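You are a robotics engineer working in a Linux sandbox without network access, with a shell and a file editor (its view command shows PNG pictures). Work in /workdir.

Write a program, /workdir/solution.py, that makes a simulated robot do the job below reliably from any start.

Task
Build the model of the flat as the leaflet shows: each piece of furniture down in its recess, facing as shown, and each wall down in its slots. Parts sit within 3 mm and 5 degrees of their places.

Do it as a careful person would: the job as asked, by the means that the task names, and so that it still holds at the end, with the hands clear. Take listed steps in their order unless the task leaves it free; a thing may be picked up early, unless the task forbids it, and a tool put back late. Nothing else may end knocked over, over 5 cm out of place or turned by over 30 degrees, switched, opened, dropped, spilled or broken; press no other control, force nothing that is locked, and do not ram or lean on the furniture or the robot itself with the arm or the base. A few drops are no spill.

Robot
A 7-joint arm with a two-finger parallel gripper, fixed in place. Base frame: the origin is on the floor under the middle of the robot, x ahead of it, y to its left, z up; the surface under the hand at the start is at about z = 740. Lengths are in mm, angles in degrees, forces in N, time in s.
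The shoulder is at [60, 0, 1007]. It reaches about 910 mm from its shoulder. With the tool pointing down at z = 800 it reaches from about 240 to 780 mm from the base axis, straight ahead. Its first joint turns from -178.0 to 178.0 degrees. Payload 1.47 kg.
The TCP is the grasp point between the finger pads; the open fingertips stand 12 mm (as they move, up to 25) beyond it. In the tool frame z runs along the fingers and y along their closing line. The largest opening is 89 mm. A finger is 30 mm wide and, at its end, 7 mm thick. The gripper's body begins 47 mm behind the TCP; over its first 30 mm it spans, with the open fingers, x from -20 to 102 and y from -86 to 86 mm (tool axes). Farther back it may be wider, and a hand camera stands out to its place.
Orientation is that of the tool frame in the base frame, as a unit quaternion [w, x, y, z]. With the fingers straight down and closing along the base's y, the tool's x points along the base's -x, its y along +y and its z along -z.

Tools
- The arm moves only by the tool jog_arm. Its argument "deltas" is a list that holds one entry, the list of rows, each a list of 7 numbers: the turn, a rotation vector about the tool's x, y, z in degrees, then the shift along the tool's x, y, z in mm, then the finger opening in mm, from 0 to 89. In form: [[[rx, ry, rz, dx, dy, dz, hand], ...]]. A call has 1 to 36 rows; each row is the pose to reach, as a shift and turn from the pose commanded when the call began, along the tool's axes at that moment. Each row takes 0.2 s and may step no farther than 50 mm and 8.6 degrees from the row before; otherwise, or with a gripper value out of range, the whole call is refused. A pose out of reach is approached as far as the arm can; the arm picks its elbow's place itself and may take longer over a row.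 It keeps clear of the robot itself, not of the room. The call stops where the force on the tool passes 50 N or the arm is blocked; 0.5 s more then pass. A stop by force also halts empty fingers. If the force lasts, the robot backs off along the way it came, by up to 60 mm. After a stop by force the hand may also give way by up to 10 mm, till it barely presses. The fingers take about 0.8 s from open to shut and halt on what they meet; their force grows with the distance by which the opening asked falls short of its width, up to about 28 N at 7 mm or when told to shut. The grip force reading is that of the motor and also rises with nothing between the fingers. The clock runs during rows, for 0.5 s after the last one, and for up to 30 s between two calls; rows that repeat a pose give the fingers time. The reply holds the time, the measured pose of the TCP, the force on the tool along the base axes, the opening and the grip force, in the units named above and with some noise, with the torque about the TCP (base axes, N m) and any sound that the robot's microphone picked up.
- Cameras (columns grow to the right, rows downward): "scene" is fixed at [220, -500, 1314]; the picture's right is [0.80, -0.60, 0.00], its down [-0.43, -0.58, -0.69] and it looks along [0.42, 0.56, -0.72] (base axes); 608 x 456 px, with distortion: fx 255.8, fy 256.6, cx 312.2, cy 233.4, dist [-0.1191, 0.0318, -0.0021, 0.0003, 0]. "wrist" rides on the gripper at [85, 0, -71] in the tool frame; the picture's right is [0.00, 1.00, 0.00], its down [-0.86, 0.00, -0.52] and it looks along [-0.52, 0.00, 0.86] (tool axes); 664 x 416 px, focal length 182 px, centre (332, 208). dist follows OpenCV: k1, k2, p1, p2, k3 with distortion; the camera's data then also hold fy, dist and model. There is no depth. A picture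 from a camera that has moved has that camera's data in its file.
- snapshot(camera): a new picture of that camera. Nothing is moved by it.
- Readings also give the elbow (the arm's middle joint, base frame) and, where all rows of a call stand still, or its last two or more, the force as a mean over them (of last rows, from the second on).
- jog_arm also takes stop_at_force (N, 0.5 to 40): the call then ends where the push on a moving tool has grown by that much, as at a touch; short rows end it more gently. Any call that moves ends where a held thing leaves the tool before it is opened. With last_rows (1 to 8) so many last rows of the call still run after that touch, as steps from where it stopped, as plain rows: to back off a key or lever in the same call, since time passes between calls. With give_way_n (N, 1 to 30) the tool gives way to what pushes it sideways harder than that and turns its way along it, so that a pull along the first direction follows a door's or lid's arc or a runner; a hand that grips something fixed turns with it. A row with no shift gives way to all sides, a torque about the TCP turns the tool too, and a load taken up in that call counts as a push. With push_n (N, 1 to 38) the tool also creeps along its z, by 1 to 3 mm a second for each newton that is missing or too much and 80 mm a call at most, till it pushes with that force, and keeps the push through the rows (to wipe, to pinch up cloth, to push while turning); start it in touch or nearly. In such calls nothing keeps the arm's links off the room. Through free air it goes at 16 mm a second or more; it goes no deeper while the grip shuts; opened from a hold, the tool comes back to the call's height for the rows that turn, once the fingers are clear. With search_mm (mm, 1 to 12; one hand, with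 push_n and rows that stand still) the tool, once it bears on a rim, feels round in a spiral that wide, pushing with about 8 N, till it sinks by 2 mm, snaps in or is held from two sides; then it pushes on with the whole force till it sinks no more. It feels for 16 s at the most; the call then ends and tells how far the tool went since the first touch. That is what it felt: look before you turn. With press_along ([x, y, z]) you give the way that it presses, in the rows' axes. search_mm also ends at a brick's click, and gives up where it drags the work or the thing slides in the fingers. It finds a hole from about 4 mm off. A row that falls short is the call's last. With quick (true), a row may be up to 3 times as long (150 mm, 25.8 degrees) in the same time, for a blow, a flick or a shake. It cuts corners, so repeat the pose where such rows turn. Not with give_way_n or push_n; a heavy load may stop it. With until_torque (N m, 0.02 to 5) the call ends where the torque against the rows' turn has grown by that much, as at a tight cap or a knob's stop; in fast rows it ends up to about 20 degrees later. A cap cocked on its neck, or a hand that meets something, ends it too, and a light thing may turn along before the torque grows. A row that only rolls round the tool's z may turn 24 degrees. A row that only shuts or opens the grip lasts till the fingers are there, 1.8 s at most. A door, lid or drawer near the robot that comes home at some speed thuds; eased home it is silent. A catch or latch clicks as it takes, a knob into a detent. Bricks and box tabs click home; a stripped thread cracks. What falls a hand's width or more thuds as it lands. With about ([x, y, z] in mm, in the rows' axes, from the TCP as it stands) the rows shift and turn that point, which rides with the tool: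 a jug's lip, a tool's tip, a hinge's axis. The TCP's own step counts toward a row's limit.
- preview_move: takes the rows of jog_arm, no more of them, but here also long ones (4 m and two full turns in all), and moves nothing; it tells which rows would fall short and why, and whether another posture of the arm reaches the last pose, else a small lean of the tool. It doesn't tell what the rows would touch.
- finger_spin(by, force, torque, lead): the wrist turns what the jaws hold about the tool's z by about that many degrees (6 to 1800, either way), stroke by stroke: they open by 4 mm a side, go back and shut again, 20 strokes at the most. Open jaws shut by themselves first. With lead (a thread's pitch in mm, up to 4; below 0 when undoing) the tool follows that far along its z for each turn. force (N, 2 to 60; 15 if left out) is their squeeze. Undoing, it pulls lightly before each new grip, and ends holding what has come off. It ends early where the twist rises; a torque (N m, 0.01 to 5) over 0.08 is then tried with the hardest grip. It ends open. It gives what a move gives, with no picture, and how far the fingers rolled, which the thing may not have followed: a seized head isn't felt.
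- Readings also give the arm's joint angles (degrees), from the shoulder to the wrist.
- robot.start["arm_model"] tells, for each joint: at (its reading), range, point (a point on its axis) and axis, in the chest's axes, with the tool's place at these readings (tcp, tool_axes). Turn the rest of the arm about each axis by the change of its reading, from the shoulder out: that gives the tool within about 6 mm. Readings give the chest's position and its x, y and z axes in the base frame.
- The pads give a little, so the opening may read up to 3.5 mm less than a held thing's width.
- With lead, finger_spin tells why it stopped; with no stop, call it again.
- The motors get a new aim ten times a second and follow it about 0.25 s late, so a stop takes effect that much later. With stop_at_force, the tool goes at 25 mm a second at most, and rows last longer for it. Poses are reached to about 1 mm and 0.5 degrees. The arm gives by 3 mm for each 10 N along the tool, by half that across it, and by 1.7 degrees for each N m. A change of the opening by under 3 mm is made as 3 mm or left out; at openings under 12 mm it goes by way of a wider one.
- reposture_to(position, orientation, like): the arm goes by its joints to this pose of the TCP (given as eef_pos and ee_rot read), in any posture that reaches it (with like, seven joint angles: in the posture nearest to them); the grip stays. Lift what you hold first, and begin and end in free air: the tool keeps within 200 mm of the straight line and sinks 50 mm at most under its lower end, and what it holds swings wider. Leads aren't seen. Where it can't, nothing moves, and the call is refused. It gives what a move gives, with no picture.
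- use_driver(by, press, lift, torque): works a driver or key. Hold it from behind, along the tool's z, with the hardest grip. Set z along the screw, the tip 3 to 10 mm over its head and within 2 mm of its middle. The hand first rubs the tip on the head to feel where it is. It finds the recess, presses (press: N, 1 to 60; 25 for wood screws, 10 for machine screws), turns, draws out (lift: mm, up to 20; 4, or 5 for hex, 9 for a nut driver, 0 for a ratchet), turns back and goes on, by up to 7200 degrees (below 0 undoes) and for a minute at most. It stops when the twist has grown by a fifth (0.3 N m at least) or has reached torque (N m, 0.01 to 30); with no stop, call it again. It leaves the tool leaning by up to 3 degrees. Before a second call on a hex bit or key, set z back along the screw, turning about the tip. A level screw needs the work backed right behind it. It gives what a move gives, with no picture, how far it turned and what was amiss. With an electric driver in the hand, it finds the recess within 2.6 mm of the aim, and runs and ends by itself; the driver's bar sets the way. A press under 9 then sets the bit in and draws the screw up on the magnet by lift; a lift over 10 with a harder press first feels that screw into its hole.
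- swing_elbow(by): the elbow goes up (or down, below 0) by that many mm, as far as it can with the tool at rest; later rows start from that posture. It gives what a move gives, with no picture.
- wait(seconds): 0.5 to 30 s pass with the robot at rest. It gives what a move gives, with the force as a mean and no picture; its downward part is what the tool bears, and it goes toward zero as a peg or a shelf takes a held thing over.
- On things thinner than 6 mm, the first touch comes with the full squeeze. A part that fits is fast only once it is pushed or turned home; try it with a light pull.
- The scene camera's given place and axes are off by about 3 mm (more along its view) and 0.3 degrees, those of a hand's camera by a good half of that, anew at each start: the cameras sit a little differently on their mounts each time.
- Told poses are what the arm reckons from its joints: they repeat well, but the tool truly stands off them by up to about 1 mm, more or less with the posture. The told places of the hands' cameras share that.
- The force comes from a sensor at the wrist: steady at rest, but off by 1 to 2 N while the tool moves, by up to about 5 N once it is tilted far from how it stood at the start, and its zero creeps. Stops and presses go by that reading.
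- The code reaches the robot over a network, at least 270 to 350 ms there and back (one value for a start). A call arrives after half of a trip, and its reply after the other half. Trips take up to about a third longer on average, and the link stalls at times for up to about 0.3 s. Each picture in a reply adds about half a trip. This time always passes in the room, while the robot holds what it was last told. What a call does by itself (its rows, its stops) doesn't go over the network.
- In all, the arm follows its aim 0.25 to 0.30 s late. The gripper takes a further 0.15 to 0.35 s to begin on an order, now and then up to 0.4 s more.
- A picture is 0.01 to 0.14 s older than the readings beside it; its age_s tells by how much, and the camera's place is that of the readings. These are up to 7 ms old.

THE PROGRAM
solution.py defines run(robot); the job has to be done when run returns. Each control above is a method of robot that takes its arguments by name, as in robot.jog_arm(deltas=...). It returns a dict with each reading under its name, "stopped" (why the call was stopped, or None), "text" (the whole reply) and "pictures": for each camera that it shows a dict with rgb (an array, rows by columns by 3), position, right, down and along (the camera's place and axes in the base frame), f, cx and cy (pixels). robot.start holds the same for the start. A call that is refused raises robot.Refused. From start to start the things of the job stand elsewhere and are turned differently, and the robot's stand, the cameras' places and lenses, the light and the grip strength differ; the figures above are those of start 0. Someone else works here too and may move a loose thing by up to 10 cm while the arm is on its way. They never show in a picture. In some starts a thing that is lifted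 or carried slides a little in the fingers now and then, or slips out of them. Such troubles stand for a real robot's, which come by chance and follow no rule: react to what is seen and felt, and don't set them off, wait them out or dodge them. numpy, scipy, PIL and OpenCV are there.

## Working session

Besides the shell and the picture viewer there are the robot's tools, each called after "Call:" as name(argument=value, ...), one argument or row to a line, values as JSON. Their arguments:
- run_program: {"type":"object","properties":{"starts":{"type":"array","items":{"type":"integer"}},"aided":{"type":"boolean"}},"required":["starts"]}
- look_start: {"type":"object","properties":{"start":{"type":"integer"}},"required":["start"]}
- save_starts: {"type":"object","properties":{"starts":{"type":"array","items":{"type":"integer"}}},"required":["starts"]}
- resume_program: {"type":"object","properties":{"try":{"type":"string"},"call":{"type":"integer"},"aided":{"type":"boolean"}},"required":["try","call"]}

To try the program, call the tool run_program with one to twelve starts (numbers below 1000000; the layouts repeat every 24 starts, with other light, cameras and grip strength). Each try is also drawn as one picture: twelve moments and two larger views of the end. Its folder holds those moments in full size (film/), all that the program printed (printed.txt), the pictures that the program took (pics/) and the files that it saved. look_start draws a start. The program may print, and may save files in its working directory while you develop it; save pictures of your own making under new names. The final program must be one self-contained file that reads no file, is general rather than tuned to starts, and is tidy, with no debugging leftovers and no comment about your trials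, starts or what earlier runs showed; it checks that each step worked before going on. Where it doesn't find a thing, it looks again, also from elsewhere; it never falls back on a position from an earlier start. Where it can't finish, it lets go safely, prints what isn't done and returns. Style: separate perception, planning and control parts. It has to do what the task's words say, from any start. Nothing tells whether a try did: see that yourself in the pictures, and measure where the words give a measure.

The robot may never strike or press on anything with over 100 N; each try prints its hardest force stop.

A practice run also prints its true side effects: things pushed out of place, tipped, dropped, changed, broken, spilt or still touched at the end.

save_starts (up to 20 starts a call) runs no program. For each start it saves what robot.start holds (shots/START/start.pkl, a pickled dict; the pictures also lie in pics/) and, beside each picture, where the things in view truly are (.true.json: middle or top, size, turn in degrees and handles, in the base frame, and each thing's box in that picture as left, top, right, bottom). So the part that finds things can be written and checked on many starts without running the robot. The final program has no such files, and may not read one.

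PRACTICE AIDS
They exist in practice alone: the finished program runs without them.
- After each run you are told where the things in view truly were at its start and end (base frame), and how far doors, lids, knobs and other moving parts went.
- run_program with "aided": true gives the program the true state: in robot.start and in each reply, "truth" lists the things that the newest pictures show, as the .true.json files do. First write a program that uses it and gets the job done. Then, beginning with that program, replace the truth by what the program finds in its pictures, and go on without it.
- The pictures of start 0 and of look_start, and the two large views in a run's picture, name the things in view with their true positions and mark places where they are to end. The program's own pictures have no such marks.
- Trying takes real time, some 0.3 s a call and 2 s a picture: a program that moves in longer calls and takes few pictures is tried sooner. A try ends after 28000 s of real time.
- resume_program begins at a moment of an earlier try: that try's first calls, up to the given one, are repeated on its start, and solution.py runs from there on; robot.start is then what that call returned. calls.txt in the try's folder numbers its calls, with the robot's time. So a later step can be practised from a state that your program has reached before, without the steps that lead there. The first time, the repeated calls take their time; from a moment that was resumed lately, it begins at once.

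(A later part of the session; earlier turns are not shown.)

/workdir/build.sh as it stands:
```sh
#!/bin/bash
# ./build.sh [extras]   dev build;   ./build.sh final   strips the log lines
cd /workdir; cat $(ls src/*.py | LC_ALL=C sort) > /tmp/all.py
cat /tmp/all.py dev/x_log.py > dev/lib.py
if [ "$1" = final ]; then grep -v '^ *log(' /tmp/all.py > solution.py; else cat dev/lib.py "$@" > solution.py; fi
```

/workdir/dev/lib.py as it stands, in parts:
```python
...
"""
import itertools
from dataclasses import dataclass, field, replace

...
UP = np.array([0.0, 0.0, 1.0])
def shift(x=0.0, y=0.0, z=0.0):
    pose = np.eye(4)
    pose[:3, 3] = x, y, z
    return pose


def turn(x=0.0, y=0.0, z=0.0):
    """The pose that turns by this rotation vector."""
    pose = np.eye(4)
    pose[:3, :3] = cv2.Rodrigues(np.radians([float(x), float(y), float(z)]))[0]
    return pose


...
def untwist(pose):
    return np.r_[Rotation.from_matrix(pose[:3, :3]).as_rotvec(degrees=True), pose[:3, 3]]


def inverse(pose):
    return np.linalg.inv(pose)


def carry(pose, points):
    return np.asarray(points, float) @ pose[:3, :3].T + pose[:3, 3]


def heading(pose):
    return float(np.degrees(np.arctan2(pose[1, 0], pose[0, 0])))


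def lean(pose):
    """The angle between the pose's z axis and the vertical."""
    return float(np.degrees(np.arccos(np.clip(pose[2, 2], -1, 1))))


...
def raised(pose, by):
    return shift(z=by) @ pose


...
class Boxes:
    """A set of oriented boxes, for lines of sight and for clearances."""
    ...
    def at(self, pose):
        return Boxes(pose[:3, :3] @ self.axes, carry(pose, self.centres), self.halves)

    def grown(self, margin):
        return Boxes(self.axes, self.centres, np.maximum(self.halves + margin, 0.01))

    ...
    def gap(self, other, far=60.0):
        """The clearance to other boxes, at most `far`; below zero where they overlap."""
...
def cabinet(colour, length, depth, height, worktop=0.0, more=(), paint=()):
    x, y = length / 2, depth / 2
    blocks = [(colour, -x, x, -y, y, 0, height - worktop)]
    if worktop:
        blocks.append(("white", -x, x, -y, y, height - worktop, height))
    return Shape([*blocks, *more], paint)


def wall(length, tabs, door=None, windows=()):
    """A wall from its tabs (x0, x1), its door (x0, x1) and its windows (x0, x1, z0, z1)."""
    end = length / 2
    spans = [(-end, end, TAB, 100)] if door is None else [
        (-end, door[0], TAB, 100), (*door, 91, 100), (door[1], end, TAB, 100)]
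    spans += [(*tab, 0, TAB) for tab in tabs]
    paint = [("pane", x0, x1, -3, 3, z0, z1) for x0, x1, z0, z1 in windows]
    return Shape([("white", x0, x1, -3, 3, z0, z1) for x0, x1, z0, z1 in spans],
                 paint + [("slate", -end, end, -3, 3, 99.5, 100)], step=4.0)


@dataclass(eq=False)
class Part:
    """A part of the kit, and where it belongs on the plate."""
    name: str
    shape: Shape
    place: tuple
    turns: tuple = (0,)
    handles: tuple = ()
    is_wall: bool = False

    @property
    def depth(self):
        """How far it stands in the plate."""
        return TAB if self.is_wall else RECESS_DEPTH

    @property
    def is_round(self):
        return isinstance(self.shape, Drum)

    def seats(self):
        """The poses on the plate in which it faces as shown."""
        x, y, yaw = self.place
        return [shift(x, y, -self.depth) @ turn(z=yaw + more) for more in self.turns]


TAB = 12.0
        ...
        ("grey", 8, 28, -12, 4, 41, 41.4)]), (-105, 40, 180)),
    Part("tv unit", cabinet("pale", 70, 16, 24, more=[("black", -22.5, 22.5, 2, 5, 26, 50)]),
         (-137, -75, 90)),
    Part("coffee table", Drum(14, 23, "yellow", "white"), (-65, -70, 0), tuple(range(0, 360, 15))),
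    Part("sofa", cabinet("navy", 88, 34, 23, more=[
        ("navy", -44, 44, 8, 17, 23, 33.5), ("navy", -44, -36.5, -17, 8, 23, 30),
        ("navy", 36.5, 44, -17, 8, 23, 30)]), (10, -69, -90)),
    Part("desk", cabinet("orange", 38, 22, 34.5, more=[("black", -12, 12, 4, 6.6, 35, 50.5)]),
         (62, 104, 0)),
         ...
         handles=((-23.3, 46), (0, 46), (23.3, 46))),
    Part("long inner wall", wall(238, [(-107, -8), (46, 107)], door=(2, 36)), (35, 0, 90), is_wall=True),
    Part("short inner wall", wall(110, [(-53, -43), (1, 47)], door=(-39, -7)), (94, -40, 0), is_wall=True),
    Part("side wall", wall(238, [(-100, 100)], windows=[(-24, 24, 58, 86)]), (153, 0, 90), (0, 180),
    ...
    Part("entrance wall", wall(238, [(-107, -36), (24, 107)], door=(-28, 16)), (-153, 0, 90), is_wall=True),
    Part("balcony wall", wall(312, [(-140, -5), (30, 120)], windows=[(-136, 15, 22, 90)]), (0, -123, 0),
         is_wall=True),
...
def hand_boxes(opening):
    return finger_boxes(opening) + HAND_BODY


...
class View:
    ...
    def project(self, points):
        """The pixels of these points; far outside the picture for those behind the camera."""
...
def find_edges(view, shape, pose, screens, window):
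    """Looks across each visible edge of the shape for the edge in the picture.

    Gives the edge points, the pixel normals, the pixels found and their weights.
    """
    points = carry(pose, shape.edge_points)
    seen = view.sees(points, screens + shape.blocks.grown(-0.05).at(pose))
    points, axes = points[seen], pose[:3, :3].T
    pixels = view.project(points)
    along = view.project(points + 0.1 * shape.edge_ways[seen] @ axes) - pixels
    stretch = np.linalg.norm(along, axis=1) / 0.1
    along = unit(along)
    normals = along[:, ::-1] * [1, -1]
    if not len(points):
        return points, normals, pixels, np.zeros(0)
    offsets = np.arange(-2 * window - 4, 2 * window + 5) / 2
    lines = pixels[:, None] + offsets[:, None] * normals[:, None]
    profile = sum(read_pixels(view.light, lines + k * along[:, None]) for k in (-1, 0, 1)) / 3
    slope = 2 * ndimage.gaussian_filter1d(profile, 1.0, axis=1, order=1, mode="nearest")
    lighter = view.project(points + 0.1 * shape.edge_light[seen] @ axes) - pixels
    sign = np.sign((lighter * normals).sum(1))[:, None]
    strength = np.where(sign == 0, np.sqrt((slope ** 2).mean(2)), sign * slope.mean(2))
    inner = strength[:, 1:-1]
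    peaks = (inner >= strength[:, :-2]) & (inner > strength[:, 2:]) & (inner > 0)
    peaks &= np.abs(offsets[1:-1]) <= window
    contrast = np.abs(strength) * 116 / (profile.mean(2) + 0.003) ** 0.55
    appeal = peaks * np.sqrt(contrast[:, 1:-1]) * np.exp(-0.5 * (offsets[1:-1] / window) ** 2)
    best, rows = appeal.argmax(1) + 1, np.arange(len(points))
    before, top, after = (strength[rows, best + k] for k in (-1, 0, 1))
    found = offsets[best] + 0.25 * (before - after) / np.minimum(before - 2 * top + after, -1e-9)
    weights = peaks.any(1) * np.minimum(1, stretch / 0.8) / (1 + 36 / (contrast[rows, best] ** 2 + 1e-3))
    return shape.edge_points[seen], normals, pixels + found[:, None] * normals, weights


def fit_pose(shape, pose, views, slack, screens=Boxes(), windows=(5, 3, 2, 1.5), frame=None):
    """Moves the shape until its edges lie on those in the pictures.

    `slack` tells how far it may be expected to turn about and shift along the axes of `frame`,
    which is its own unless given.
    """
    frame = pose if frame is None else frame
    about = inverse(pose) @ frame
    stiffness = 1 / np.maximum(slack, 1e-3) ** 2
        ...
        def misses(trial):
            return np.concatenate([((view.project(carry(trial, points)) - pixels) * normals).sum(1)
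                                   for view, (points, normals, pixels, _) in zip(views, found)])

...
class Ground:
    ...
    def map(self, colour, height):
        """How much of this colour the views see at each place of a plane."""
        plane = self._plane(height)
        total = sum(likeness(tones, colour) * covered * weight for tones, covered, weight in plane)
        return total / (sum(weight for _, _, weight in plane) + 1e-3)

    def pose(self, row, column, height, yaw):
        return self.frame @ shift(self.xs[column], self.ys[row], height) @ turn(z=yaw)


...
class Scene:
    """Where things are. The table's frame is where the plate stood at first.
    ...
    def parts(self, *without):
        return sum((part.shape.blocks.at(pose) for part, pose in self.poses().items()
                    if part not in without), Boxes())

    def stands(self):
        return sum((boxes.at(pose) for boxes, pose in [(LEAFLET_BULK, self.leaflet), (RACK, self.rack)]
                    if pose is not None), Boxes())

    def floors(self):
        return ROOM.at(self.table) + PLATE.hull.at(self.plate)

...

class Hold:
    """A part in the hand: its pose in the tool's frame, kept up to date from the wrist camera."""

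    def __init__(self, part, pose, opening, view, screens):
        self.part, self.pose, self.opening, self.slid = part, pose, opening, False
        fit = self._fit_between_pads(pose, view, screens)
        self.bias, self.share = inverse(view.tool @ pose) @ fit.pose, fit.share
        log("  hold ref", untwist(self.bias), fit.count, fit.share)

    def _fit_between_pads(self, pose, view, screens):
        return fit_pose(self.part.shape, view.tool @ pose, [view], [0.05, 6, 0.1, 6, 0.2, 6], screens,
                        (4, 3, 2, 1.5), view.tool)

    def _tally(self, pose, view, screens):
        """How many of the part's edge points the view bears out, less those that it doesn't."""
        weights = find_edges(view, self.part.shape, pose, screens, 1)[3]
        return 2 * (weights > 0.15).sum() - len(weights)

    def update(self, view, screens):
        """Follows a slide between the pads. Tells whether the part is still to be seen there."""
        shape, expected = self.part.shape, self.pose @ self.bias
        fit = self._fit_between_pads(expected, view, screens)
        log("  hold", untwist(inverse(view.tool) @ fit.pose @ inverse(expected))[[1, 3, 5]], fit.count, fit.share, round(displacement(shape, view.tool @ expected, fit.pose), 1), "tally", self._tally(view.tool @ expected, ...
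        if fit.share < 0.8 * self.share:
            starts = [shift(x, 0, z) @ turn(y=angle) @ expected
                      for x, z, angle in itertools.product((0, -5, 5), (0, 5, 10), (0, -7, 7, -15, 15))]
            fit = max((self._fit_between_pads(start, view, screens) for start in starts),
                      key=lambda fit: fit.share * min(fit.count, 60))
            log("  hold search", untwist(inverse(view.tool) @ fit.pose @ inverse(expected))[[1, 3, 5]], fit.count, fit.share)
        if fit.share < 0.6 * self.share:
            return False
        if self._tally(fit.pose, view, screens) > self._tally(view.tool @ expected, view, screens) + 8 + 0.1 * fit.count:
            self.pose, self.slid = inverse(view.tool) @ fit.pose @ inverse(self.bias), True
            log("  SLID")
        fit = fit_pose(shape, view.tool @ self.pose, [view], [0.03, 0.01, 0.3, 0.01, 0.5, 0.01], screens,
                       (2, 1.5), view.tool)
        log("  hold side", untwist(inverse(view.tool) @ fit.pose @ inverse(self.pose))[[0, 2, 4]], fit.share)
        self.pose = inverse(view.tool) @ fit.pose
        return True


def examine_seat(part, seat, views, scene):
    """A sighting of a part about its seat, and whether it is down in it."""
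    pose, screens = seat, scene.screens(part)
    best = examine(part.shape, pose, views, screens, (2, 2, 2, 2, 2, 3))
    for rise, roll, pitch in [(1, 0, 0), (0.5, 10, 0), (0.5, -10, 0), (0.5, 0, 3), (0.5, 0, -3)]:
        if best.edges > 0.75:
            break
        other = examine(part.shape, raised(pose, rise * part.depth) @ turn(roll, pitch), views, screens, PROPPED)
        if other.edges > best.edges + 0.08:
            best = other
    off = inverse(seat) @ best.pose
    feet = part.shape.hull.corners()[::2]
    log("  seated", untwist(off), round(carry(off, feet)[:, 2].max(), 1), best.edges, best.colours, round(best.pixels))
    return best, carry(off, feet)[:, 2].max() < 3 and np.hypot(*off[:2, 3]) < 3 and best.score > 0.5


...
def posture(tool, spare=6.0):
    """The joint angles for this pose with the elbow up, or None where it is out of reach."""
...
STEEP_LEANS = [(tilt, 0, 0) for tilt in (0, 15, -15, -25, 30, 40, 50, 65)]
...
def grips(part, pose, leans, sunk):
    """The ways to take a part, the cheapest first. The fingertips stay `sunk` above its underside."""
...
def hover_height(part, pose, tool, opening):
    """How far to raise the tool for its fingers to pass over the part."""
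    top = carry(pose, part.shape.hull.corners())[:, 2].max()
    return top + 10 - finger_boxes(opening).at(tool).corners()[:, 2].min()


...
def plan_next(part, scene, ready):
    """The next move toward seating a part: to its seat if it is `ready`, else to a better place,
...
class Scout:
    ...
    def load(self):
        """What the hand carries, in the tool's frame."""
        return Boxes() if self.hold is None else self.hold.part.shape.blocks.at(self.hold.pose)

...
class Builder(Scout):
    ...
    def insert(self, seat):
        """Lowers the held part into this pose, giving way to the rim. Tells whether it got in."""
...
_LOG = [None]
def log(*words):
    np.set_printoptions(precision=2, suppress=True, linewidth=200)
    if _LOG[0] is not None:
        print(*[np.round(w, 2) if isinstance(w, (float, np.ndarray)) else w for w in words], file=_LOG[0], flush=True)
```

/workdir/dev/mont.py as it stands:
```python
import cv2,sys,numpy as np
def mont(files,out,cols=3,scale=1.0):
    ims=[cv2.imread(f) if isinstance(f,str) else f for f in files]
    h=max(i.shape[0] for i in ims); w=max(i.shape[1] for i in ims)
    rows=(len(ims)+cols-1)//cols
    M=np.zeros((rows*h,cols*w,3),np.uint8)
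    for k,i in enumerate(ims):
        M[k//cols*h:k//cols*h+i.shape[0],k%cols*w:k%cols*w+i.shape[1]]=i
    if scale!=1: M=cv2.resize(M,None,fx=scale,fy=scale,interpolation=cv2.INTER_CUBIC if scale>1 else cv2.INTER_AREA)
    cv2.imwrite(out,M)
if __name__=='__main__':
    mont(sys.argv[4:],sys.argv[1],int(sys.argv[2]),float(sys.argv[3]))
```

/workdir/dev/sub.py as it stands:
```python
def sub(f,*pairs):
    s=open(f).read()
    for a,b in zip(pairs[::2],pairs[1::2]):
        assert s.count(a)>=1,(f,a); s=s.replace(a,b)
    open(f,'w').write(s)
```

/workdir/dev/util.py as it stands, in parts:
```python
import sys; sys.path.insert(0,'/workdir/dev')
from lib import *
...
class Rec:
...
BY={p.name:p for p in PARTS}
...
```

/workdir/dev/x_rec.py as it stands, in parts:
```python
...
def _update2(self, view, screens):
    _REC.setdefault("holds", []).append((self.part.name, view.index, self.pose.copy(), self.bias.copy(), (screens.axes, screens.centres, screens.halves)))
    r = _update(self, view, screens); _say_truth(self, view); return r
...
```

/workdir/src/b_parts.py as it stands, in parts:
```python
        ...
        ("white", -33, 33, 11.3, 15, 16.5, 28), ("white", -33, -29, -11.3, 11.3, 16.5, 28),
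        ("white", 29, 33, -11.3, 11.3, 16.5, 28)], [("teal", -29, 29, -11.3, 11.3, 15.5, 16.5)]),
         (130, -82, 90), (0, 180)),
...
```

View /tmp/m.png

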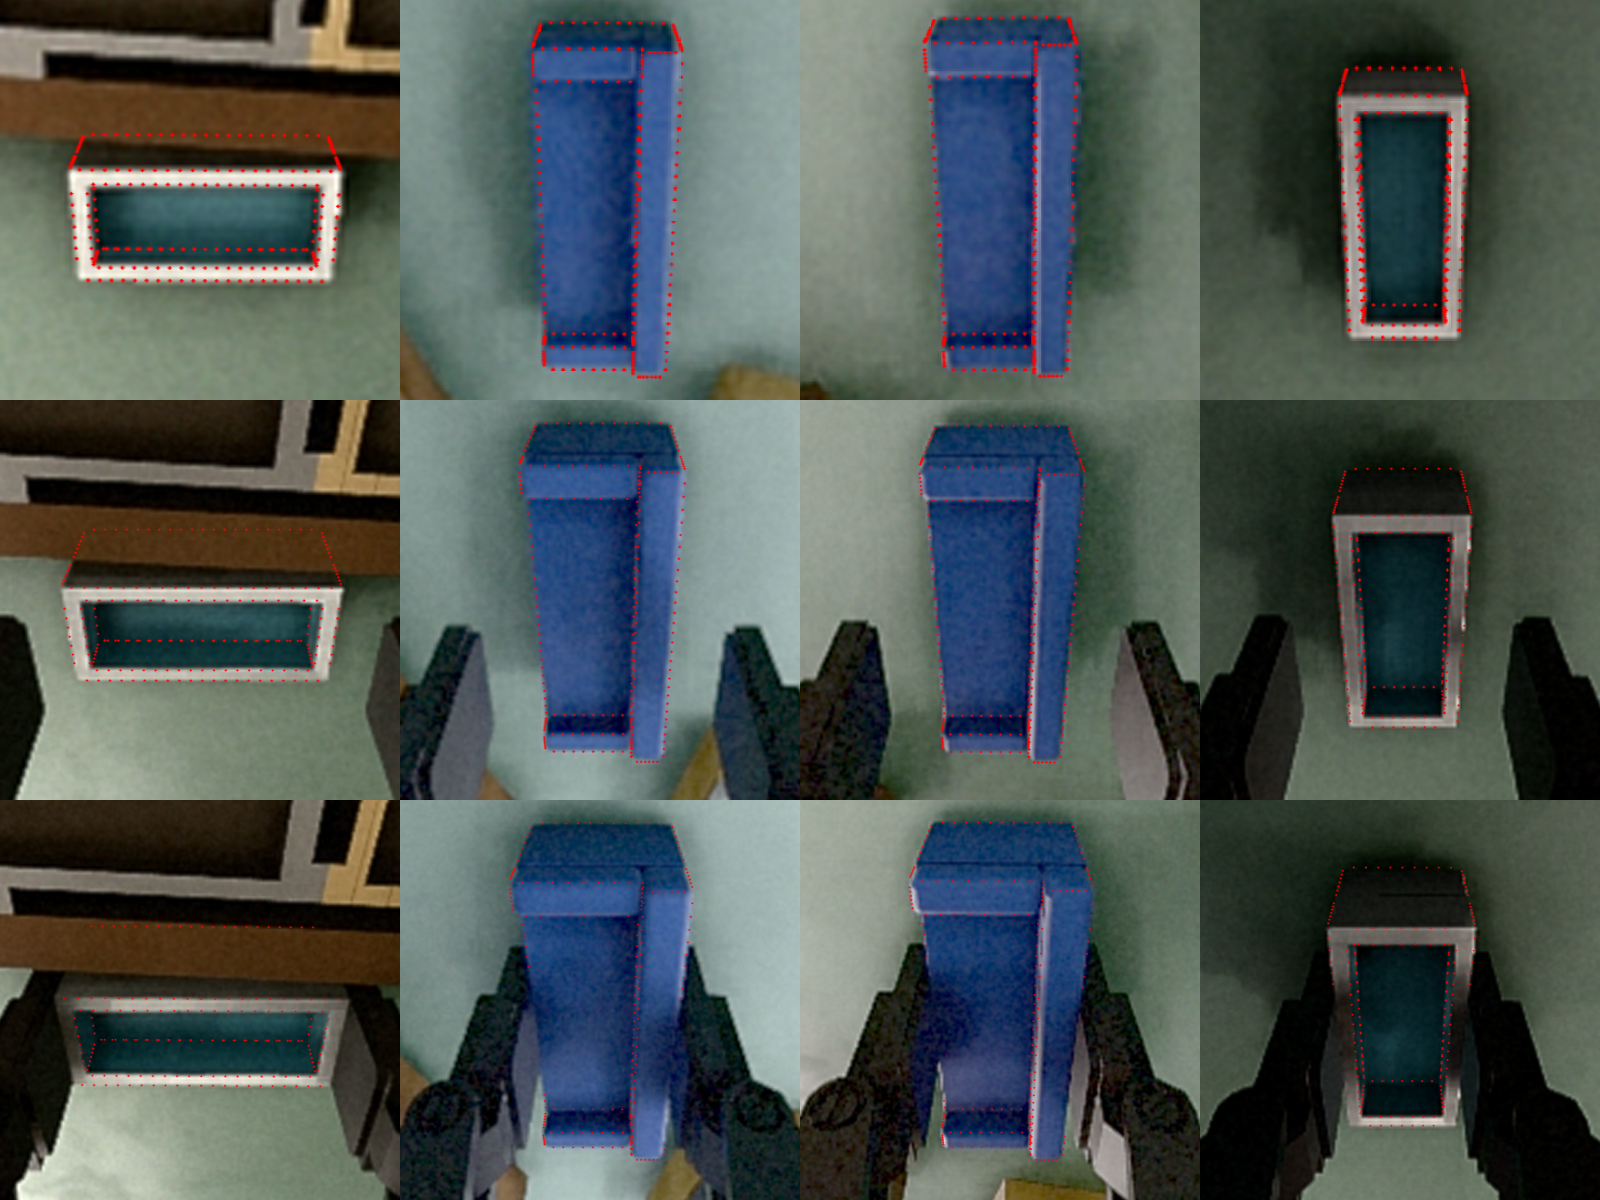

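```bash
cd /workdir; cat > /tmp/e.py <<'E'
import sys; sys.path.insert(0,'/workdir/dev')
from sub import sub
sub('src/b_parts.py','("teal", -29, 29, -11.3, 11.3, 15.5, 16.5)','("teal", -29.2, 29.2, -11.5, 11.5, 15.5, 27.8)')
E
python3 /tmp/e.py; cat > dev/stats.py <<'E'
import re,sys,collections,glob
S=collections.defaultdict(lambda:collections.defaultdict(list))
for d in sum([sorted(glob.glob('/workdir/runs/'+a+'*')) for a in sys.argv[1:]],[]):
    cur=None
    for l in open(d+'/log.txt'):
        l=re.sub(r'np.float(32|64)','',l)
        m=re.match(r'  move (.*) (seat|aside)',l)
        if m: cur=m.group(1)
        m=re.match(r'  sight \[(.*)\] (\S+) (\S+)',l)
        if m: S[cur]['sight'].append(f"{float(m.group(2))*100:.0f}/{float(m.group(3))*100:.0f}")
        m=re.match(r'  hold ref \[(.*)\] (\S+) (\S+)',l)
        if m: S[cur]['ref'].append(f"{float(m.group(3))*100:.0f}")
for k,v in S.items(): print(k[-12:],' '.join(sorted(v['sight'],key=lambda s:sum(map(int,s.split('/'))))[:8]),'| ref',' '.join(v['ref'][:8]))
E
python3 dev/stats.py 019 020; ./build.sh dev/x_rec.py; cd dev; (timeout 560 python3 t26.py 'tv unit' bathtub > /tmp/a.txt &  timeout 560 python3 t26.py sofa desk > /tmp/b.txt; wait); cat /tmp/a.txt /tmp/b.txt
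```

```text
chen counter 76/91 82/91 83/91 78/97 81/95 82/95 81/96 83/95 | ref 75 80 83 92 92 81
tchen island 76/52 83/80 85/80 92/79 88/86 92/82 85/90 87/91 | ref 97 84 75 85 93 98
tv unit 68/86 94/68 81/86 100/75 92/93 96/90 95/91 100/89 | ref 64 88 96 88 91
coffee table 78/77 76/91 92/77 97/77 83/92 100/77 89/96 95/94 | ref 96 93 92 96 0
sofa 62/75 73/75 72/77 69/82 75/90 86/82 83/86 91/80 | ref 64 56 66 74 75
desk 74/70 83/66 83/71 92/67 98/67 100/68 87/84 83/89 | ref 64 85 88 81 73
washstand 92/63 68/92 68/92 69/92 69/92 77/85 71/92 91/72 | ref 71 85 88 95
bathtub 52/49 78/37 73/53 84/42 73/58 76/62 72/71 88/65 | ref 84 62 90 93 79 83
bed 92/49 88/65 79/83 79/88 94/75 76/93 86/83 79/93 | ref 87 74 68 63 72
wardrobe 87/43 92/40 94/46 78/63 82/63 83/64 94/60 100/55 | ref 96 97 97 71 69 56 100 89
larder 88/62 88/66 98/62 94/98 100/94 100/94 100/96 98/98 | ref 91 99 100 90 99
g inner wall 50/59 59/67 70/62 69/66 74/61 77/61 79/64 81/71 | ref 99 99 100 100
t inner wall 72/45 75/46 79/48 83/54 74/63 69/73 80/63 77/67 | ref 71 78 63
side wall 78/75 80/93 90/84 95/79 87/93 96/85 92/94 90/98 | ref 100 100 100 95 100
ntrance wall 83/75 82/78 63/98 86/76 82/85 90/78 74/94 78/93 | ref 97 84 100 100 100
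balcony wall 88/0 85/73 85/75 90/80 93/78 80/93 82/92 85/93 | ref 100 100 79 100 68 100 100 95
back wall 57/72 79/75 81/78 73/92 75/93 79/95 84/92 86/90 | ref 100 100 100 100 94 98 74
tv unit 5
start [22.5  2.   4.4 26.  50.  24. ] 0.229
1 [23.5  2.   4.4 25.  50.  24. ] 0.222
0.5 [23.5  2.   4.9 25.  50.  24. ] 0.175
0.25 [23.5   2.    4.9  25.   50.   23.75] 0.171
bathtub 6
start [29.5 12.  14.  28. ] 0.392
1 [29.5 11.  16.  28. ] 0.256
0.5 [29.  11.  16.5 28. ] 0.239
0.25 [29.  11.  16.5 28. ] 0.239
sofa 5
start [22.  43.5  9.  34.  36.5 29.5 17.  17. ] 0.434
1 [23.  43.5  8.  33.  36.5 30.5 17.  17. ] 0.354
0.5 [23.5 44.   8.  33.  36.5 30.  16.5 16.5] 0.32
0.25 [23.5  44.    8.   33.25 36.5  30.25 16.75 16.5 ] 0.311
desk 5
start [11.   4.   6.5 35.  50.  34.5] 0.217
1 [11.   4.   7.5 34.  48.  34.5] 0.199
0.5 [11.   4.   7.  33.5 49.  34. ] 0.14
0.25 [11.   4.   7.  33.5 49.  34. ] 0.14
```

```bash
cd /workdir/dev; cat >> util.py <<'E'
def state(run,call):
    import io
    class U(pickle.Unpickler):
        def persistent_load(s,n): return BY[n]
    d=pickle.load(open(f'/workdir/runs/{run}/rec.pkl','rb'))
    s=[s for s in d['states'] if s[0]==call][0]; d=U(io.BytesIO(s[2])).load()
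    sc=Scene(d['scene']['table'],d['scene']['plate']); sc.__dict__.update(d['scene']); return sc,d
E
cat > t31.py <<'E'
from util import *
sc,d=state('020_start1',186); p=BY['washstand']; pose=sc.loose[p]; print(untwist(pose))
things=sc.parts(p)+sc.stands().grown(4); floors=sc.floors()
for m in grips(p,pose,STEEP_LEANS,0)[:60]:
    tool=pose@m.approach
    if posture(tool) is None: continue
    rise=hover_height(p,pose,tool,m.width)
    print(round(m.cost,1),m.width,round(180-lean(tool)),round(heading(tool)),m.grip[:3,3],round(rise),posture(raised(tool,rise)) is not None,round(hand_boxes(m.width).at(tool).gap(floors,9),1),round(hand_boxes(m.width+12).at(tool).gap(things,30),1))
print([ (round(m.cost,1),m.width,round(180-lean(pose@m.approach)),round(heading(pose@m.approach))) for m in grips(p,pose,STEEP_LEANS,0)])
m=plan_next(p,sc,False); print(m.cost,m.width,m.skew,180-lean(pose@m.approach),heading(pose@m.approach))
E
python3 t31.py
```

```text
[  -0.      0.   -160.82  699.35  442.8   740.2 ]
1.7 20.0 15 -161 [ 6.5  -0.   31.13] 47 True 3.4 -17.1
1.7 20.0 15 19 [ 6.5  -0.   31.13] 47 True 3.4 -17.1
1.7 20.0 15 -161 [ 6.5  -0.   31.64] 46 True 3.9 -17.1
1.7 20.0 15 19 [ 6.5  -0.   31.64] 46 True 3.9 -17.1
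1.9 20.0 15 -161 [ 6.5  -0.   45.64] 32 True 9.0 -17.1
1.9 20.0 15 19 [ 6.5  -0.   45.64] 32 True 9.0 -17.1
2.7 20.0 25 -161 [10.61 -0.   32.09] 47 True 3.3 -22.6
2.8 20.0 25 -161 [10.61 -0.   44.15] 35 True 9.0 -21.6
3.2 20.0 30 19 [12.55 -0.   32.24] 47 True 3.3 -24.5
3.3 20.0 30 19 [12.55 -0.   43.14] 36 True 9.0 -23.2
4.1 20.0 40 19 [16.13 -0.   31.87] 47 True 3.2 -27.2
4.2 20.0 40 19 [16.13 -0.   40.63] 38 True 9.0 -26.0
5.0 20.0 50 19 [19.23 -0.   30.62] 47 True 3.2 -29.5
5.1 20.0 50 19 [19.23 -0.   37.53] 40 True 9.0 -27.3
[(np.float64(0.3), np.float64(20.0), 0, 19), (np.float64(0.3), np.float64(20.0), 0, 19), (np.float64(0.3), np.float64(20.0), 0, -161), (np.float64(0.3), np.float64(20.0), 0, -161), (np.float64(0.5), np.float64(20.0), 0, -161), (np.float64(0.5), np.float64(20.0), 0, 19), (np.float64(1.7), np.float64(20.0), 15, -161), (np.float64(1.7), np.float64(20.0), 15, 19), (np.float64(1.7), np.float64(20.0), 15, -161), (np.float64(1.7), np.float64(20.0), 15, 19), (np.float64(1.7), np.float64(20.0), 15, -161), (np.float64(1.7), np.float64(20.0), 15, 19), (np.float64(1.7), np.float64(20.0), 15, -161), (np.float64(1.7), np.float64(20.0), 15, 19), (np.float64(1.9), np.float64(20.0), 15, -161), (np.float64(1.9), np.float64(20.0), 15, 19), (np.float64(1.9), np.float64(20.0), 15, -161), (np.float64(1.9), np.float64(20.0), 15, 19), (np.float64(2.7), np.float64(20.0), 25, 19), (np.float64(2.7), np.float64(20.0), 25, -161), (np.float64(2.8), np.float64(20.0), 25, 19), (np.float64(2.8), np.float64(20.0), 25, -161), (np.float64(2.9), np.float64(34.0), 0, -71), (np.float64(2.9), np.float64(34.0), 0, -71), (np.float64(2.9), np.float64(34.0), 0, 109), (np.float64(2.9), np.float64(34.0), 0, 109), (np.float64(3.2), np.float64(20.0), 30, -161), (np.float64(3.2), np.float64(20.0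), 30, 19), (np.float64(3.3), np.float64(34.0), 0, -71), (np.float64(3.3), np.float64(34.0), 0, 109), (np.float64(3.3), np.float64(20.0), 30, -161), (np.float64(3.3), np.float64(20.0), 30, 19), (np.float64(4.1), np.float64(20.0), 40, -161), (np.float64(4.1), np.float64(20.0), 40, 19), (np.float64(4.2), np.float64(34.0), 15, -71), (np.float64(4.2), np.float64(34.0), 15, -71), (np.float64(4.2), np.float64(34.0), 15, 109), (np.float64(4.2), np.float64(34.0), 15, 109), (np.float64(4.2), np.float64(34.0), 15, -71), (np.float64(4.2), np.float64(34.0), 15, -71), (np.float64(4.2), np.float64(34.0), 15, 109), (np.float64(4.2), np.float64(34.0), 15, 109), (np.float64(4.2), np.float64(20.0), 40, -161), (np.float64(4.2), np.float64(20.0), 40, 19), (np.float64(4.5), np.float64(34.0), 15, -71), (np.float64(4.5), np.float64(34.0), 15, -71), (np.float64(4.5), np.float64(34.0), 15, 109), (np.float64(4.5), np.float64(34.0), 15, 109), (np.float64(5.0), np.float64(20.0), 50, -161), (np.float64(5.0), np.float64(20.0), 50, 19), (np.float64(5.1), np.float64(20.0), 50, -161), (np.float64(5.1), np.float64(20.0), 50, 19), (np.float64(5.1), np.float64(34.0), 25, 109), (np.float64(5.1), np.float64(34.0), 25, -71), (np.float64(5.3), np.float64(34.0), 25, 109), (np.float64(5.3), np.float64(34.0), 25, -71), (np.float64(5.6), np.float64(34.0), 30, -71), (np.float64(5.6), np.float64(34.0), 30, 109), (np.float64(5.8), np.float64(34.0), 30, -71), (np.float64(5.8), np.float64(34.0), 30, 109), (np.float64(6.4), np.float64(20.0), 65, -161), (np.float64(6.4), np.float64(20.0), 65, 19), (np.float64(6.4), np.float64(20.0), 65, -161), (np.float64(6.4), np.float64(20.0), 65, 19), (np.float64(6.6), np.float64(34.0), 40, -71), (np.float64(6.6), np.float64(34.0), 40, 109), (np.float64(6.7), np.float64(34.0), 40, -71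), (np.float64(6.7), np.float64(34.0), 40, 109), (np.float64(7.5), np.float64(34.0), 50, -71), (np.float64(7.5), np.float64(34.0), 50, 109), (np.float64(7.6), np.float64(34.0), 50, 109), (np.float64(7.6), np.float64(34.0), 50, -71), (np.float64(9.0), np.float64(34.0), 65, -71), (np.float64(9.0), np.float64(34.0), 65, 109), (np.float64(9.0), np.float64(34.0), 65, -71), (np.float64(9.0), np.float64(34.0), 65, 109)]
9.958959194350065 34.0 25.00000000000018 35.0 84.18454160199981
```

```bash
cd /workdir; cat > /tmp/e.py <<'E'
import sys; sys.path.insert(0,'/workdir/dev')
from sub import sub
sub('src/b_parts.py',
'("black", -22.5, 22.5, 2, 5, 26, 50)','("black", -23.5, 23.5, 2, 5, 25, 50)',
'''cabinet("navy", 88, 34, 23, more=[
        ("navy", -44, 44, 8, 17, 23, 33.5), ("navy", -44, -36.5, -17, 8, 23, 30),
        ("navy", 36.5, 44, -17, 8, 23, 30)])''','''cabinet("navy", 88, 34, 23.5, more=[
        ("navy", -44, 44, 8, 17, 23.5, 33.3), ("navy", -44, -36.5, -17, 8, 23.5, 30.2),
        ("navy", 36.5, 44, -17, 8, 23.5, 30.2)])''',
'cabinet("orange", 38, 22, 34.5, more=[("black", -12, 12, 4, 6.6, 35, 50.5)])','cabinet("orange", 38, 22, 34, more=[("black", -11, 11, 4, 7, 34.3, 49.5)])',
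'11.3','11','-29.2, 29.2, -11.5, 11.5,','-29.2, 29.2, -11.2, 11.2,',
' wall(238',' Wall(238',' wall(110',' Wall(110',' wall(312',' Wall(312',', is_wall=True','',''',
         is_wall=True''','',
'''    is_wall: bool = False
''','','''    @property
    def is_round(self):''','''    @property
    def is_wall(self):
        return isinstance(self.shape, Wall)

    @property
    def is_round(self):''')
s=open('src/b_parts.py').read()
a=s.index('def wall('); b=s.index('@dataclass(eq=False)')
s=s[:a]+'''class Wall(Shape):
    """A wall from its tabs (x0, x1), its door (x0, x1) and its windows (x0, x1, z0, z1).

    Its top is a dark strip within a thin white rim; the strip's edges are those that show.
    """

    def __init__(self, length, tabs, door=None, windows=()):
        end = length / 2
        spans = [(-end, end, TAB, 100)] if door is None else [
            (-end, door[0], TAB, 100), (*door, 91, 100), (door[1], end, TAB, 100)]
        spans += [(*tab, 0, TAB) for tab in tabs]
        paint = [("pane", x0, x1, -3, 3, z0, z1) for x0, x1, z0, z1 in windows]
        paint.append(("slate", 0.4 - end, end - 0.4, -2.6, 2.6, 99.5, 100))
        super().__init__([("white", x0, x1, -3, 3, z0, z1) for x0, x1, z0, z1 in spans], paint, step=4.0)
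        points, ways = self.edge_points, self.edge_ways
        top = points[:, 2] > 99.9
        keep = ~top | (np.abs(points[:, :2]) < [end - 0.1, 2.9]).all(1)
        self.edge_points, self.edge_ways = points[keep], ways[keep]
        self.edge_light = (np.abs(np.cross(UP, ways)) * np.sign(points) * top[:, None])[keep]


'''+s[b:]
open('src/b_parts.py','w').write(s)

sub('src/c_vision.py','''    Gives the edge points, the pixel normals, the pixels found and their weights.
''','''    Gives which edge points are in view, their pixel normals, the pixels found and their weights.
''','return points, normals, pixels, np.zeros(0)','return seen, normals, pixels, np.zeros(0)',
'return shape.edge_points[seen], normals,','return seen, normals,',
'''            return np.concatenate([((view.project(carry(trial, points)) - pixels) * normals).sum(1)
                                   for view, (points, normals, pixels, _) in zip(views, found)])''',
'''            return np.concatenate([((view.project(carry(trial, shape.edge_points[seen])) - pixels) * normals).sum(1)
                                   for view, (seen, normals, pixels, _) in zip(views, found)])''',
'''def fit_pose(''','''def tally(shape, pose, views, screens):
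    """How many of the shape's edge points the views bear out, less those that they don't."""
    weights = np.concatenate([find_edges(view, shape, pose, screens, 1)[3] for view in views])
    return 2 * (weights > 0.15).sum() - len(weights)


def as_seen(shape, pose, view, screens):
    """The shape with just those edge points that the view bears out, each moved to where it shows."""
    seen, _, pixels, weights = find_edges(view, shape, pose, screens, 1.5)
    depths = carry(inverse(view.pose) @ pose, shape.edge_points[seen])[:, 2:]
    points = np.c_[(pixels - view.centre) / view.focal * depths, depths]
    shape, clear = copy.copy(shape), weights > 0.3
    shape.edge_points = carry(inverse(pose) @ view.pose, points[clear])
    shape.edge_ways, shape.edge_light = shape.edge_ways[seen][clear], shape.edge_light[seen][clear]
    shape.blocks = shape.blocks.grown(-1.5)
    return shape


def fit_pose(''')
sub('src/a_geometry.py','import itertools\n','import copy\nimport itertools\n')

s=open('src/d_spotting.py').read()
a=s.index('class Hold:'); b=s.index('def examine_seat')
s=s[:a]+'''class Hold:
    """A part in the hand: its pose in the tool's frame, kept up to date from the wrist camera."""

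    def __init__(self, part, pose, opening, view, screens):
        self.part, self.pose, self.opening = part, pose, opening
        self.outline = as_seen(part.shape, view.tool @ pose, view, screens)
        log("  hold ref", len(self.outline.edge_points))

    def _search(self, steps, view, screens):
        """The best fit between the pads from these starts, each a shift in x and z and a turn."""
        fits = [fit_pose(self.outline, view.tool @ shift(x, 0, z) @ turn(y=angle) @ self.pose, [view],
                         [0.05, 4, 0.1, 4, 0.2, 6], screens, (4, 3, 2, 1.5), view.tool) for x, z, angle in steps]
        return max(fits, key=lambda fit: fit.share * min(fit.count, 0.8 * len(self.outline.edge_points)))

    def update(self, view, screens):
        """Follows a slide between the pads. Tells whether the part is still to be seen there."""
        count = len(self.outline.edge_points)
        if count < 15:
            return True
        fit = self._search([(0, z, 0) for z in (0, 3, 6, 10)], view, screens)
        if fit.share < 0.75:
            fit = self._search(itertools.product((0, -5, 5), (0, 5, 10), (0, -7, 7, -15, 15)), view, screens)
        before, after = (tally(self.outline, pose, [view], screens) for pose in (view.tool @ self.pose, fit.pose))
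        log("  hold", untwist(inverse(view.tool) @ fit.pose @ inverse(self.pose))[[1, 3, 5]], fit.count, fit.share, "tally", before, after)
        if fit.share < 0.55:
            return False
        if after > before + 7 + 0.05 * count:
            self.pose = inverse(view.tool) @ fit.pose
            log("  SLID")
        fit = fit_pose(self.outline, view.tool @ self.pose, [view], [0.03, 0.01, 0.3, 0.01, 0.5, 0.01], screens,
                       (2, 1.5), view.tool)
        log("  hold side", untwist(inverse(view.tool) @ fit.pose @ inverse(self.pose))[[0, 2, 4]], fit.share)
        self.pose = inverse(view.tool) @ fit.pose
        return True


'''+s[b:]
open('src/d_spotting.py','w').write(s)
sub('dev/x_rec.py','self.bias.copy()','True')
E
python3 /tmp/e.py; ./build.sh dev/x_rec.py; cat > dev/t32.py <<'E'
from util import *
import lib
lib._LOG[0]=open('/dev/null','w')
out=[]
def L(*w):
    if w[0]=='  hold': out.append(f"[{w[1][0]:.1f} {w[1][1]:.1f} {w[1][2]:.1f}] {w[3]:.2f} {w[5]}>{w[6]}")
    elif w[0]=='  SLID': out.append('SLID')
    elif w[0]=='  hold side': out.append(f"({w[1][1]:.1f} {w[1][2]:.1f})")
    elif w[0]=='  hold ref': out.append(f"n{w[1]}")
lib.log=L
for run in sys.argv[1:]:
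    R=Rec(run); h=None
    for name,i,pose,b,scr in R.d['holds']:
        v=R.view(i)
        if b is None:
            if out: print(' '.join(out[:9]))
            out[:]=[run[-1]+' '+name[-10:]]; h=Hold(BY[name],pose,0,v,Boxes(*scr))
        elif not h.update(v,Boxes(*scr)): out.append('LOST')
print(' '.join(out[:9]))
E
cd dev; python3 t32.py 020_start1 020_start3 020_start4
```

```text
1 en counter n81 [-1.0 0.6 -0.9] 0.96 67>81 SLID (0.0 -0.0) [-0.1 0.0 -0.1] 0.99 81>81 (-0.0 0.0)
1 hen island n54 [-1.2 0.5 -0.3] 0.94 54>52 (-0.0 0.0) [-1.2 0.5 -0.3] 0.94 54>54 (0.0 -0.0)
1 tv unit n94 [1.7 1.1 3.1] 0.88 74>92 SLID (-0.0 0.0) [-1.9 -0.4 1.8] 0.92 88>84 (-0.0 -0.0)
1 ffee table n27 [-0.7 0.7 -0.4] 0.96 27>25 (-0.0 0.1) [-0.5 0.4 -0.0] 0.96 27>27 (0.0 -0.0)
1 sofa n130 [-0.1 0.0 -0.2] 0.80 82>88 (-0.1 -0.0) [0.2 -0.1 -0.3] 0.80 90>90 (-0.0 0.0)
1 desk n80 [0.5 0.1 -0.4] 0.82 72>72 (-0.0 0.1) [0.4 0.1 -0.3] 0.89 76>76 (-0.1 -0.0)
1 bathtub n151 [-0.7 0.1 0.3] 0.79 107>107 (-0.0 0.0) [-0.7 0.1 0.4] 0.87 133>129 (0.0 0.0)
1 bed n135 [0.1 0.1 -0.1] 0.89 120>122 (-0.0 0.0) [0.0 0.2 -0.2] 0.89 128>128 (0.0 -0.0)
1 wardrobe n67
1 wardrobe n70 [-0.1 -0.2 0.1] 0.97 68>68 (-0.0 -0.0)
1 wardrobe n50 [-0.3 -0.2 -0.2] 1.00 50>50 (0.0 -0.0)
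1 wardrobe n52 [-0.1 -0.3 0.1] 1.00 52>52 (0.0 0.0)
1 wardrobe n48 [-0.0 -0.2 0.1] 0.98 48>48 (-0.0 -0.0)
1 larder n74 [0.4 -0.3 0.4] 0.91 64>64 (-0.0 0.0) [0.5 -0.2 0.2] 0.89 70>66 (-0.0 -0.0)
1 inner wall n42 [0.5 -0.2 -0.7] 0.93 42>42 (-0.0 0.0) [0.5 -0.2 -0.8] 0.95 38>40 (-0.0 0.0)
1 inner wall n49 [0.7 0.5 -0.1] 0.92 41>41 (0.0 0.0) [0.3 0.1 0.4] 0.92 43>43 (0.0 -0.0) [0.4 0.1 0.1] 0.92 45>45 (-0.0 -0.0) [0.9 0.4 0.1] 0.92 41>41
1 side wall n43 [0.1 -0.1 -0.6] 1.00 43>43 (-0.0 0.1) [-0.1 0.0 -0.2] 0.98 43>43 (-0.0 0.0)
1 rance wall n45 [-0.1 -0.1 0.2] 0.98 43>43 (-0.0 0.0) [0.1 -0.1 0.5] 0.98 43>43 (-0.0 0.0)
1 lcony wall n38 [0.3 -0.3 1.9] 0.92 38>38 (0.0 0.0) [0.0 -0.0 0.0] 0.92 38>38 (-0.0 0.0)
3 en counter n81 [-0.0 -0.0 0.0] 0.98 81>81 (-0.0 0.0) [0.0 -0.0 0.0] 1.00 81>81 (0.0 0.0)
3 hen island n79 [0.1 0.1 -0.0] 0.97 79>79 (-0.0 0.0) [-0.0 0.1 -0.1] 0.97 79>79 (-0.0 0.0)
3 tv unit n93 [-0.6 0.2 0.2] 0.83 77>77 (-0.0 0.0) [-0.3 0.3 -0.0] 0.88 81>81 (0.0 -0.0)
3 ffee table n23 [0.0 0.3 -0.5] 1.00 23>23 (0.0 0.0) [0.1 0.4 -0.5] 0.87 21>21 (-0.0 0.0)
3 sofa n156 [-0.2 -0.1 0.1] 0.76 119>124 (0.0 0.0) [0.5 0.0 0.2] 0.79 120>115 (0.0 0.0)
3 desk n76 [0.2 -0.1 0.1] 0.80 66>66 (0.0 0.0) [0.3 -0.2 0.2] 0.84 68>68 (-0.0 -0.0)
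3 washstand n59 [-0.1 -0.2 0.2] 1.00 59>59 (-0.0 -0.0) [-0.1 -0.1 0.1] 0.90 53>53 (0.0 -0.0)
3 bathtub n172
3 bathtub n115 [0.3 -0.1 -0.0] 0.95 105>105 (0.0 -0.0) [0.3 -0.1 -0.0] 0.90 109>109 (0.0 0.0)
3 bed n130 [0.0 -0.1 0.2] 0.90 115>115 (-0.1 0.2) [-0.3 0.1 -0.2] 0.95 123>123 (-0.1 -0.1)
3 wardrobe n62 [-0.5 0.0 1.0] 0.85 52>48 (-0.0 -0.0) [0.7 -0.1 0.7] 0.84 58>58 (0.0 -0.0)
3 larder n80 [0.2 -0.4 0.5] 0.94 80>78 (0.0 0.0) [0.1 -0.2 0.2] 0.91 74>72 (0.0 -0.0)
3 inner wall n29 [0.3 -0.1 -0.1] 0.97 29>29 (-0.0 -0.0) [0.0 -0.0 -0.0] 0.93 27>27 (-0.0 0.0)
3 inner wall n33 [0.6 -1.3 -0.1] 0.97 29>33 (-0.0 -0.0) [0.5 -1.4 0.7] 1.00 29>33 (-0.0 0.0) [0.4 -1.4 0.8] 1.00 29>33 (-0.0 0.0) [1.0 -1.5 1.2] 1.00 29>33
3 side wall n23 [-0.1 0.1 0.5] 0.91 19>19 (0.0 0.0) [-0.2 0.2 0.8] 0.91 21>19 (0.0 0.0)
3 rance wall n43 [-0.0 -0.0 -0.2] 0.95 39>41 (-0.0 0.1) [-0.3 0.1 -0.0] 0.98 43>43 (-0.0 0.0)
3 lcony wall n43 [0.7 -1.0 -1.3] 0.93 33>43 SLID (0.0 -0.0) [-0.5 0.4 1.3] 0.98 43>43 (0.0 -0.0)
3 back wall n39 [0.0 -0.0 0.2] 1.00 39>39 (-0.0 -0.0) [-0.1 0.1 0.6] 1.00 39>39 (0.0 0.0) [0.1 -0.0 0.1] 1.00 39>39 (-0.0 -0.0) [-0.1 0.1 0.6] 1.00 39>39
3 back wall n28 [0.3 -0.0 0.1] 0.96 28>28 (-0.0 0.0) [-0.1 0.0 0.5] 1.00 28>28 (0.0 0.0) [0.3 -0.0 0.0] 1.00 28>28 (-0.0 -0.0) [-0.1 0.0 0.5] 1.00 28>28
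3 back wall n38 [0.1 -0.0 0.0] 1.00 38>38 (0.0 0.0) [-0.0 -0.0 0.4] 1.00 38>38 (0.0 0.0) [0.2 0.0 -0.0] 1.00 38>38 (-0.0 -0.0) [-0.0 -0.0 0.4] 1.00 38>38
3 back wall n25 [0.2 -0.0 0.0] 0.96 25>25 (-0.0 0.0) [-0.2 0.0 0.5] 0.96 25>25 (0.0 0.0)
4 en counter n85 [0.2 -0.0 0.1] 0.98 83>83 (0.0 0.0) [-1.0 0.3 -0.7] 0.89 85>79 (0.0 -0.0)
4 hen island n96 [0.1 0.0 -0.0] 1.00 96>96 (0.0 0.0) [0.1 0.0 -0.0] 1.00 96>96 (0.0 0.0)
4 tv unit n105 [0.2 0.0 -0.1] 0.92 97>99 (-0.0 -0.0) [4.3 -0.2 1.9] 0.94 99>101 (-0.0 0.0)
4 ffee table n0
4 sofa n185 [-0.2 -0.1 0.1] 0.77 154>154 (0.0 -0.0) [0.0 0.1 -0.1] 0.77 164>164 (0.0 0.0)
4 desk n59 [0.1 -0.1 0.1] 0.76 32>32 (-0.0 -0.0) [12.3 -0.1 0.8] 0.73 28>33 (-0.0 0.0)
4 washstand n53 [-0.2 -0.1 0.1] 0.98 53>53 (0.0 0.0) [-0.2 -0.0 0.1] 0.92 49>49 (0.0 0.0)
4 bathtub n157 [0.1 -0.0 -0.0] 0.91 149>149 (-0.0 0.0) [0.0 -0.1 0.1] 0.91 143>147 (-0.0 0.0)
4 bed n130 [0.0 -0.1 0.1] 0.95 126>126 (-0.0 -0.0) [-0.0 0.0 -0.1] 0.93 128>128 (-0.0 0.0)
4 wardrobe n59 [0.2 -0.2 -0.0] 0.98 59>59 (-0.0 -0.0) [0.9 -0.0 3.7] 0.88 57>55 (0.0 -0.0)
4 larder n87 [0.2 -0.2 0.0] 1.00 85>87 (0.0 0.0) [0.2 -0.1 -0.0] 0.97 85>85 (0.0 -0.0)
4 inner wall n26 [0.0 -0.0 -0.2] 1.00 26>26 (-0.0 -0.0) [-0.1 0.0 0.1] 0.92 26>26 (0.0 0.0)
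4 side wall n38 [-0.1 -0.0 0.2] 0.87 38>38 (-0.0 0.0) [-0.2 -0.0 0.1] 0.92 38>38 (0.0 0.0)
4 rance wall n31 [-0.1 -0.0 0.2] 1.00 31>31 (0.1 0.0) [0.5 -0.0 -0.2] 0.97 31>31 (0.1 0.0)
4 lcony wall n42 [0.0 -0.0 -0.5] 0.90 42>42 (0.0 0.0) [0.1 -0.2 1.6] 0.98 42>42 (-0.0 -0.0)
4 back wall n40 [0.0 -0.0 0.0] 1.00 40>40 (0.1 0.0) [0.0 -0.0 -0.0] 1.00 40>40 (0.1 0.0)
```

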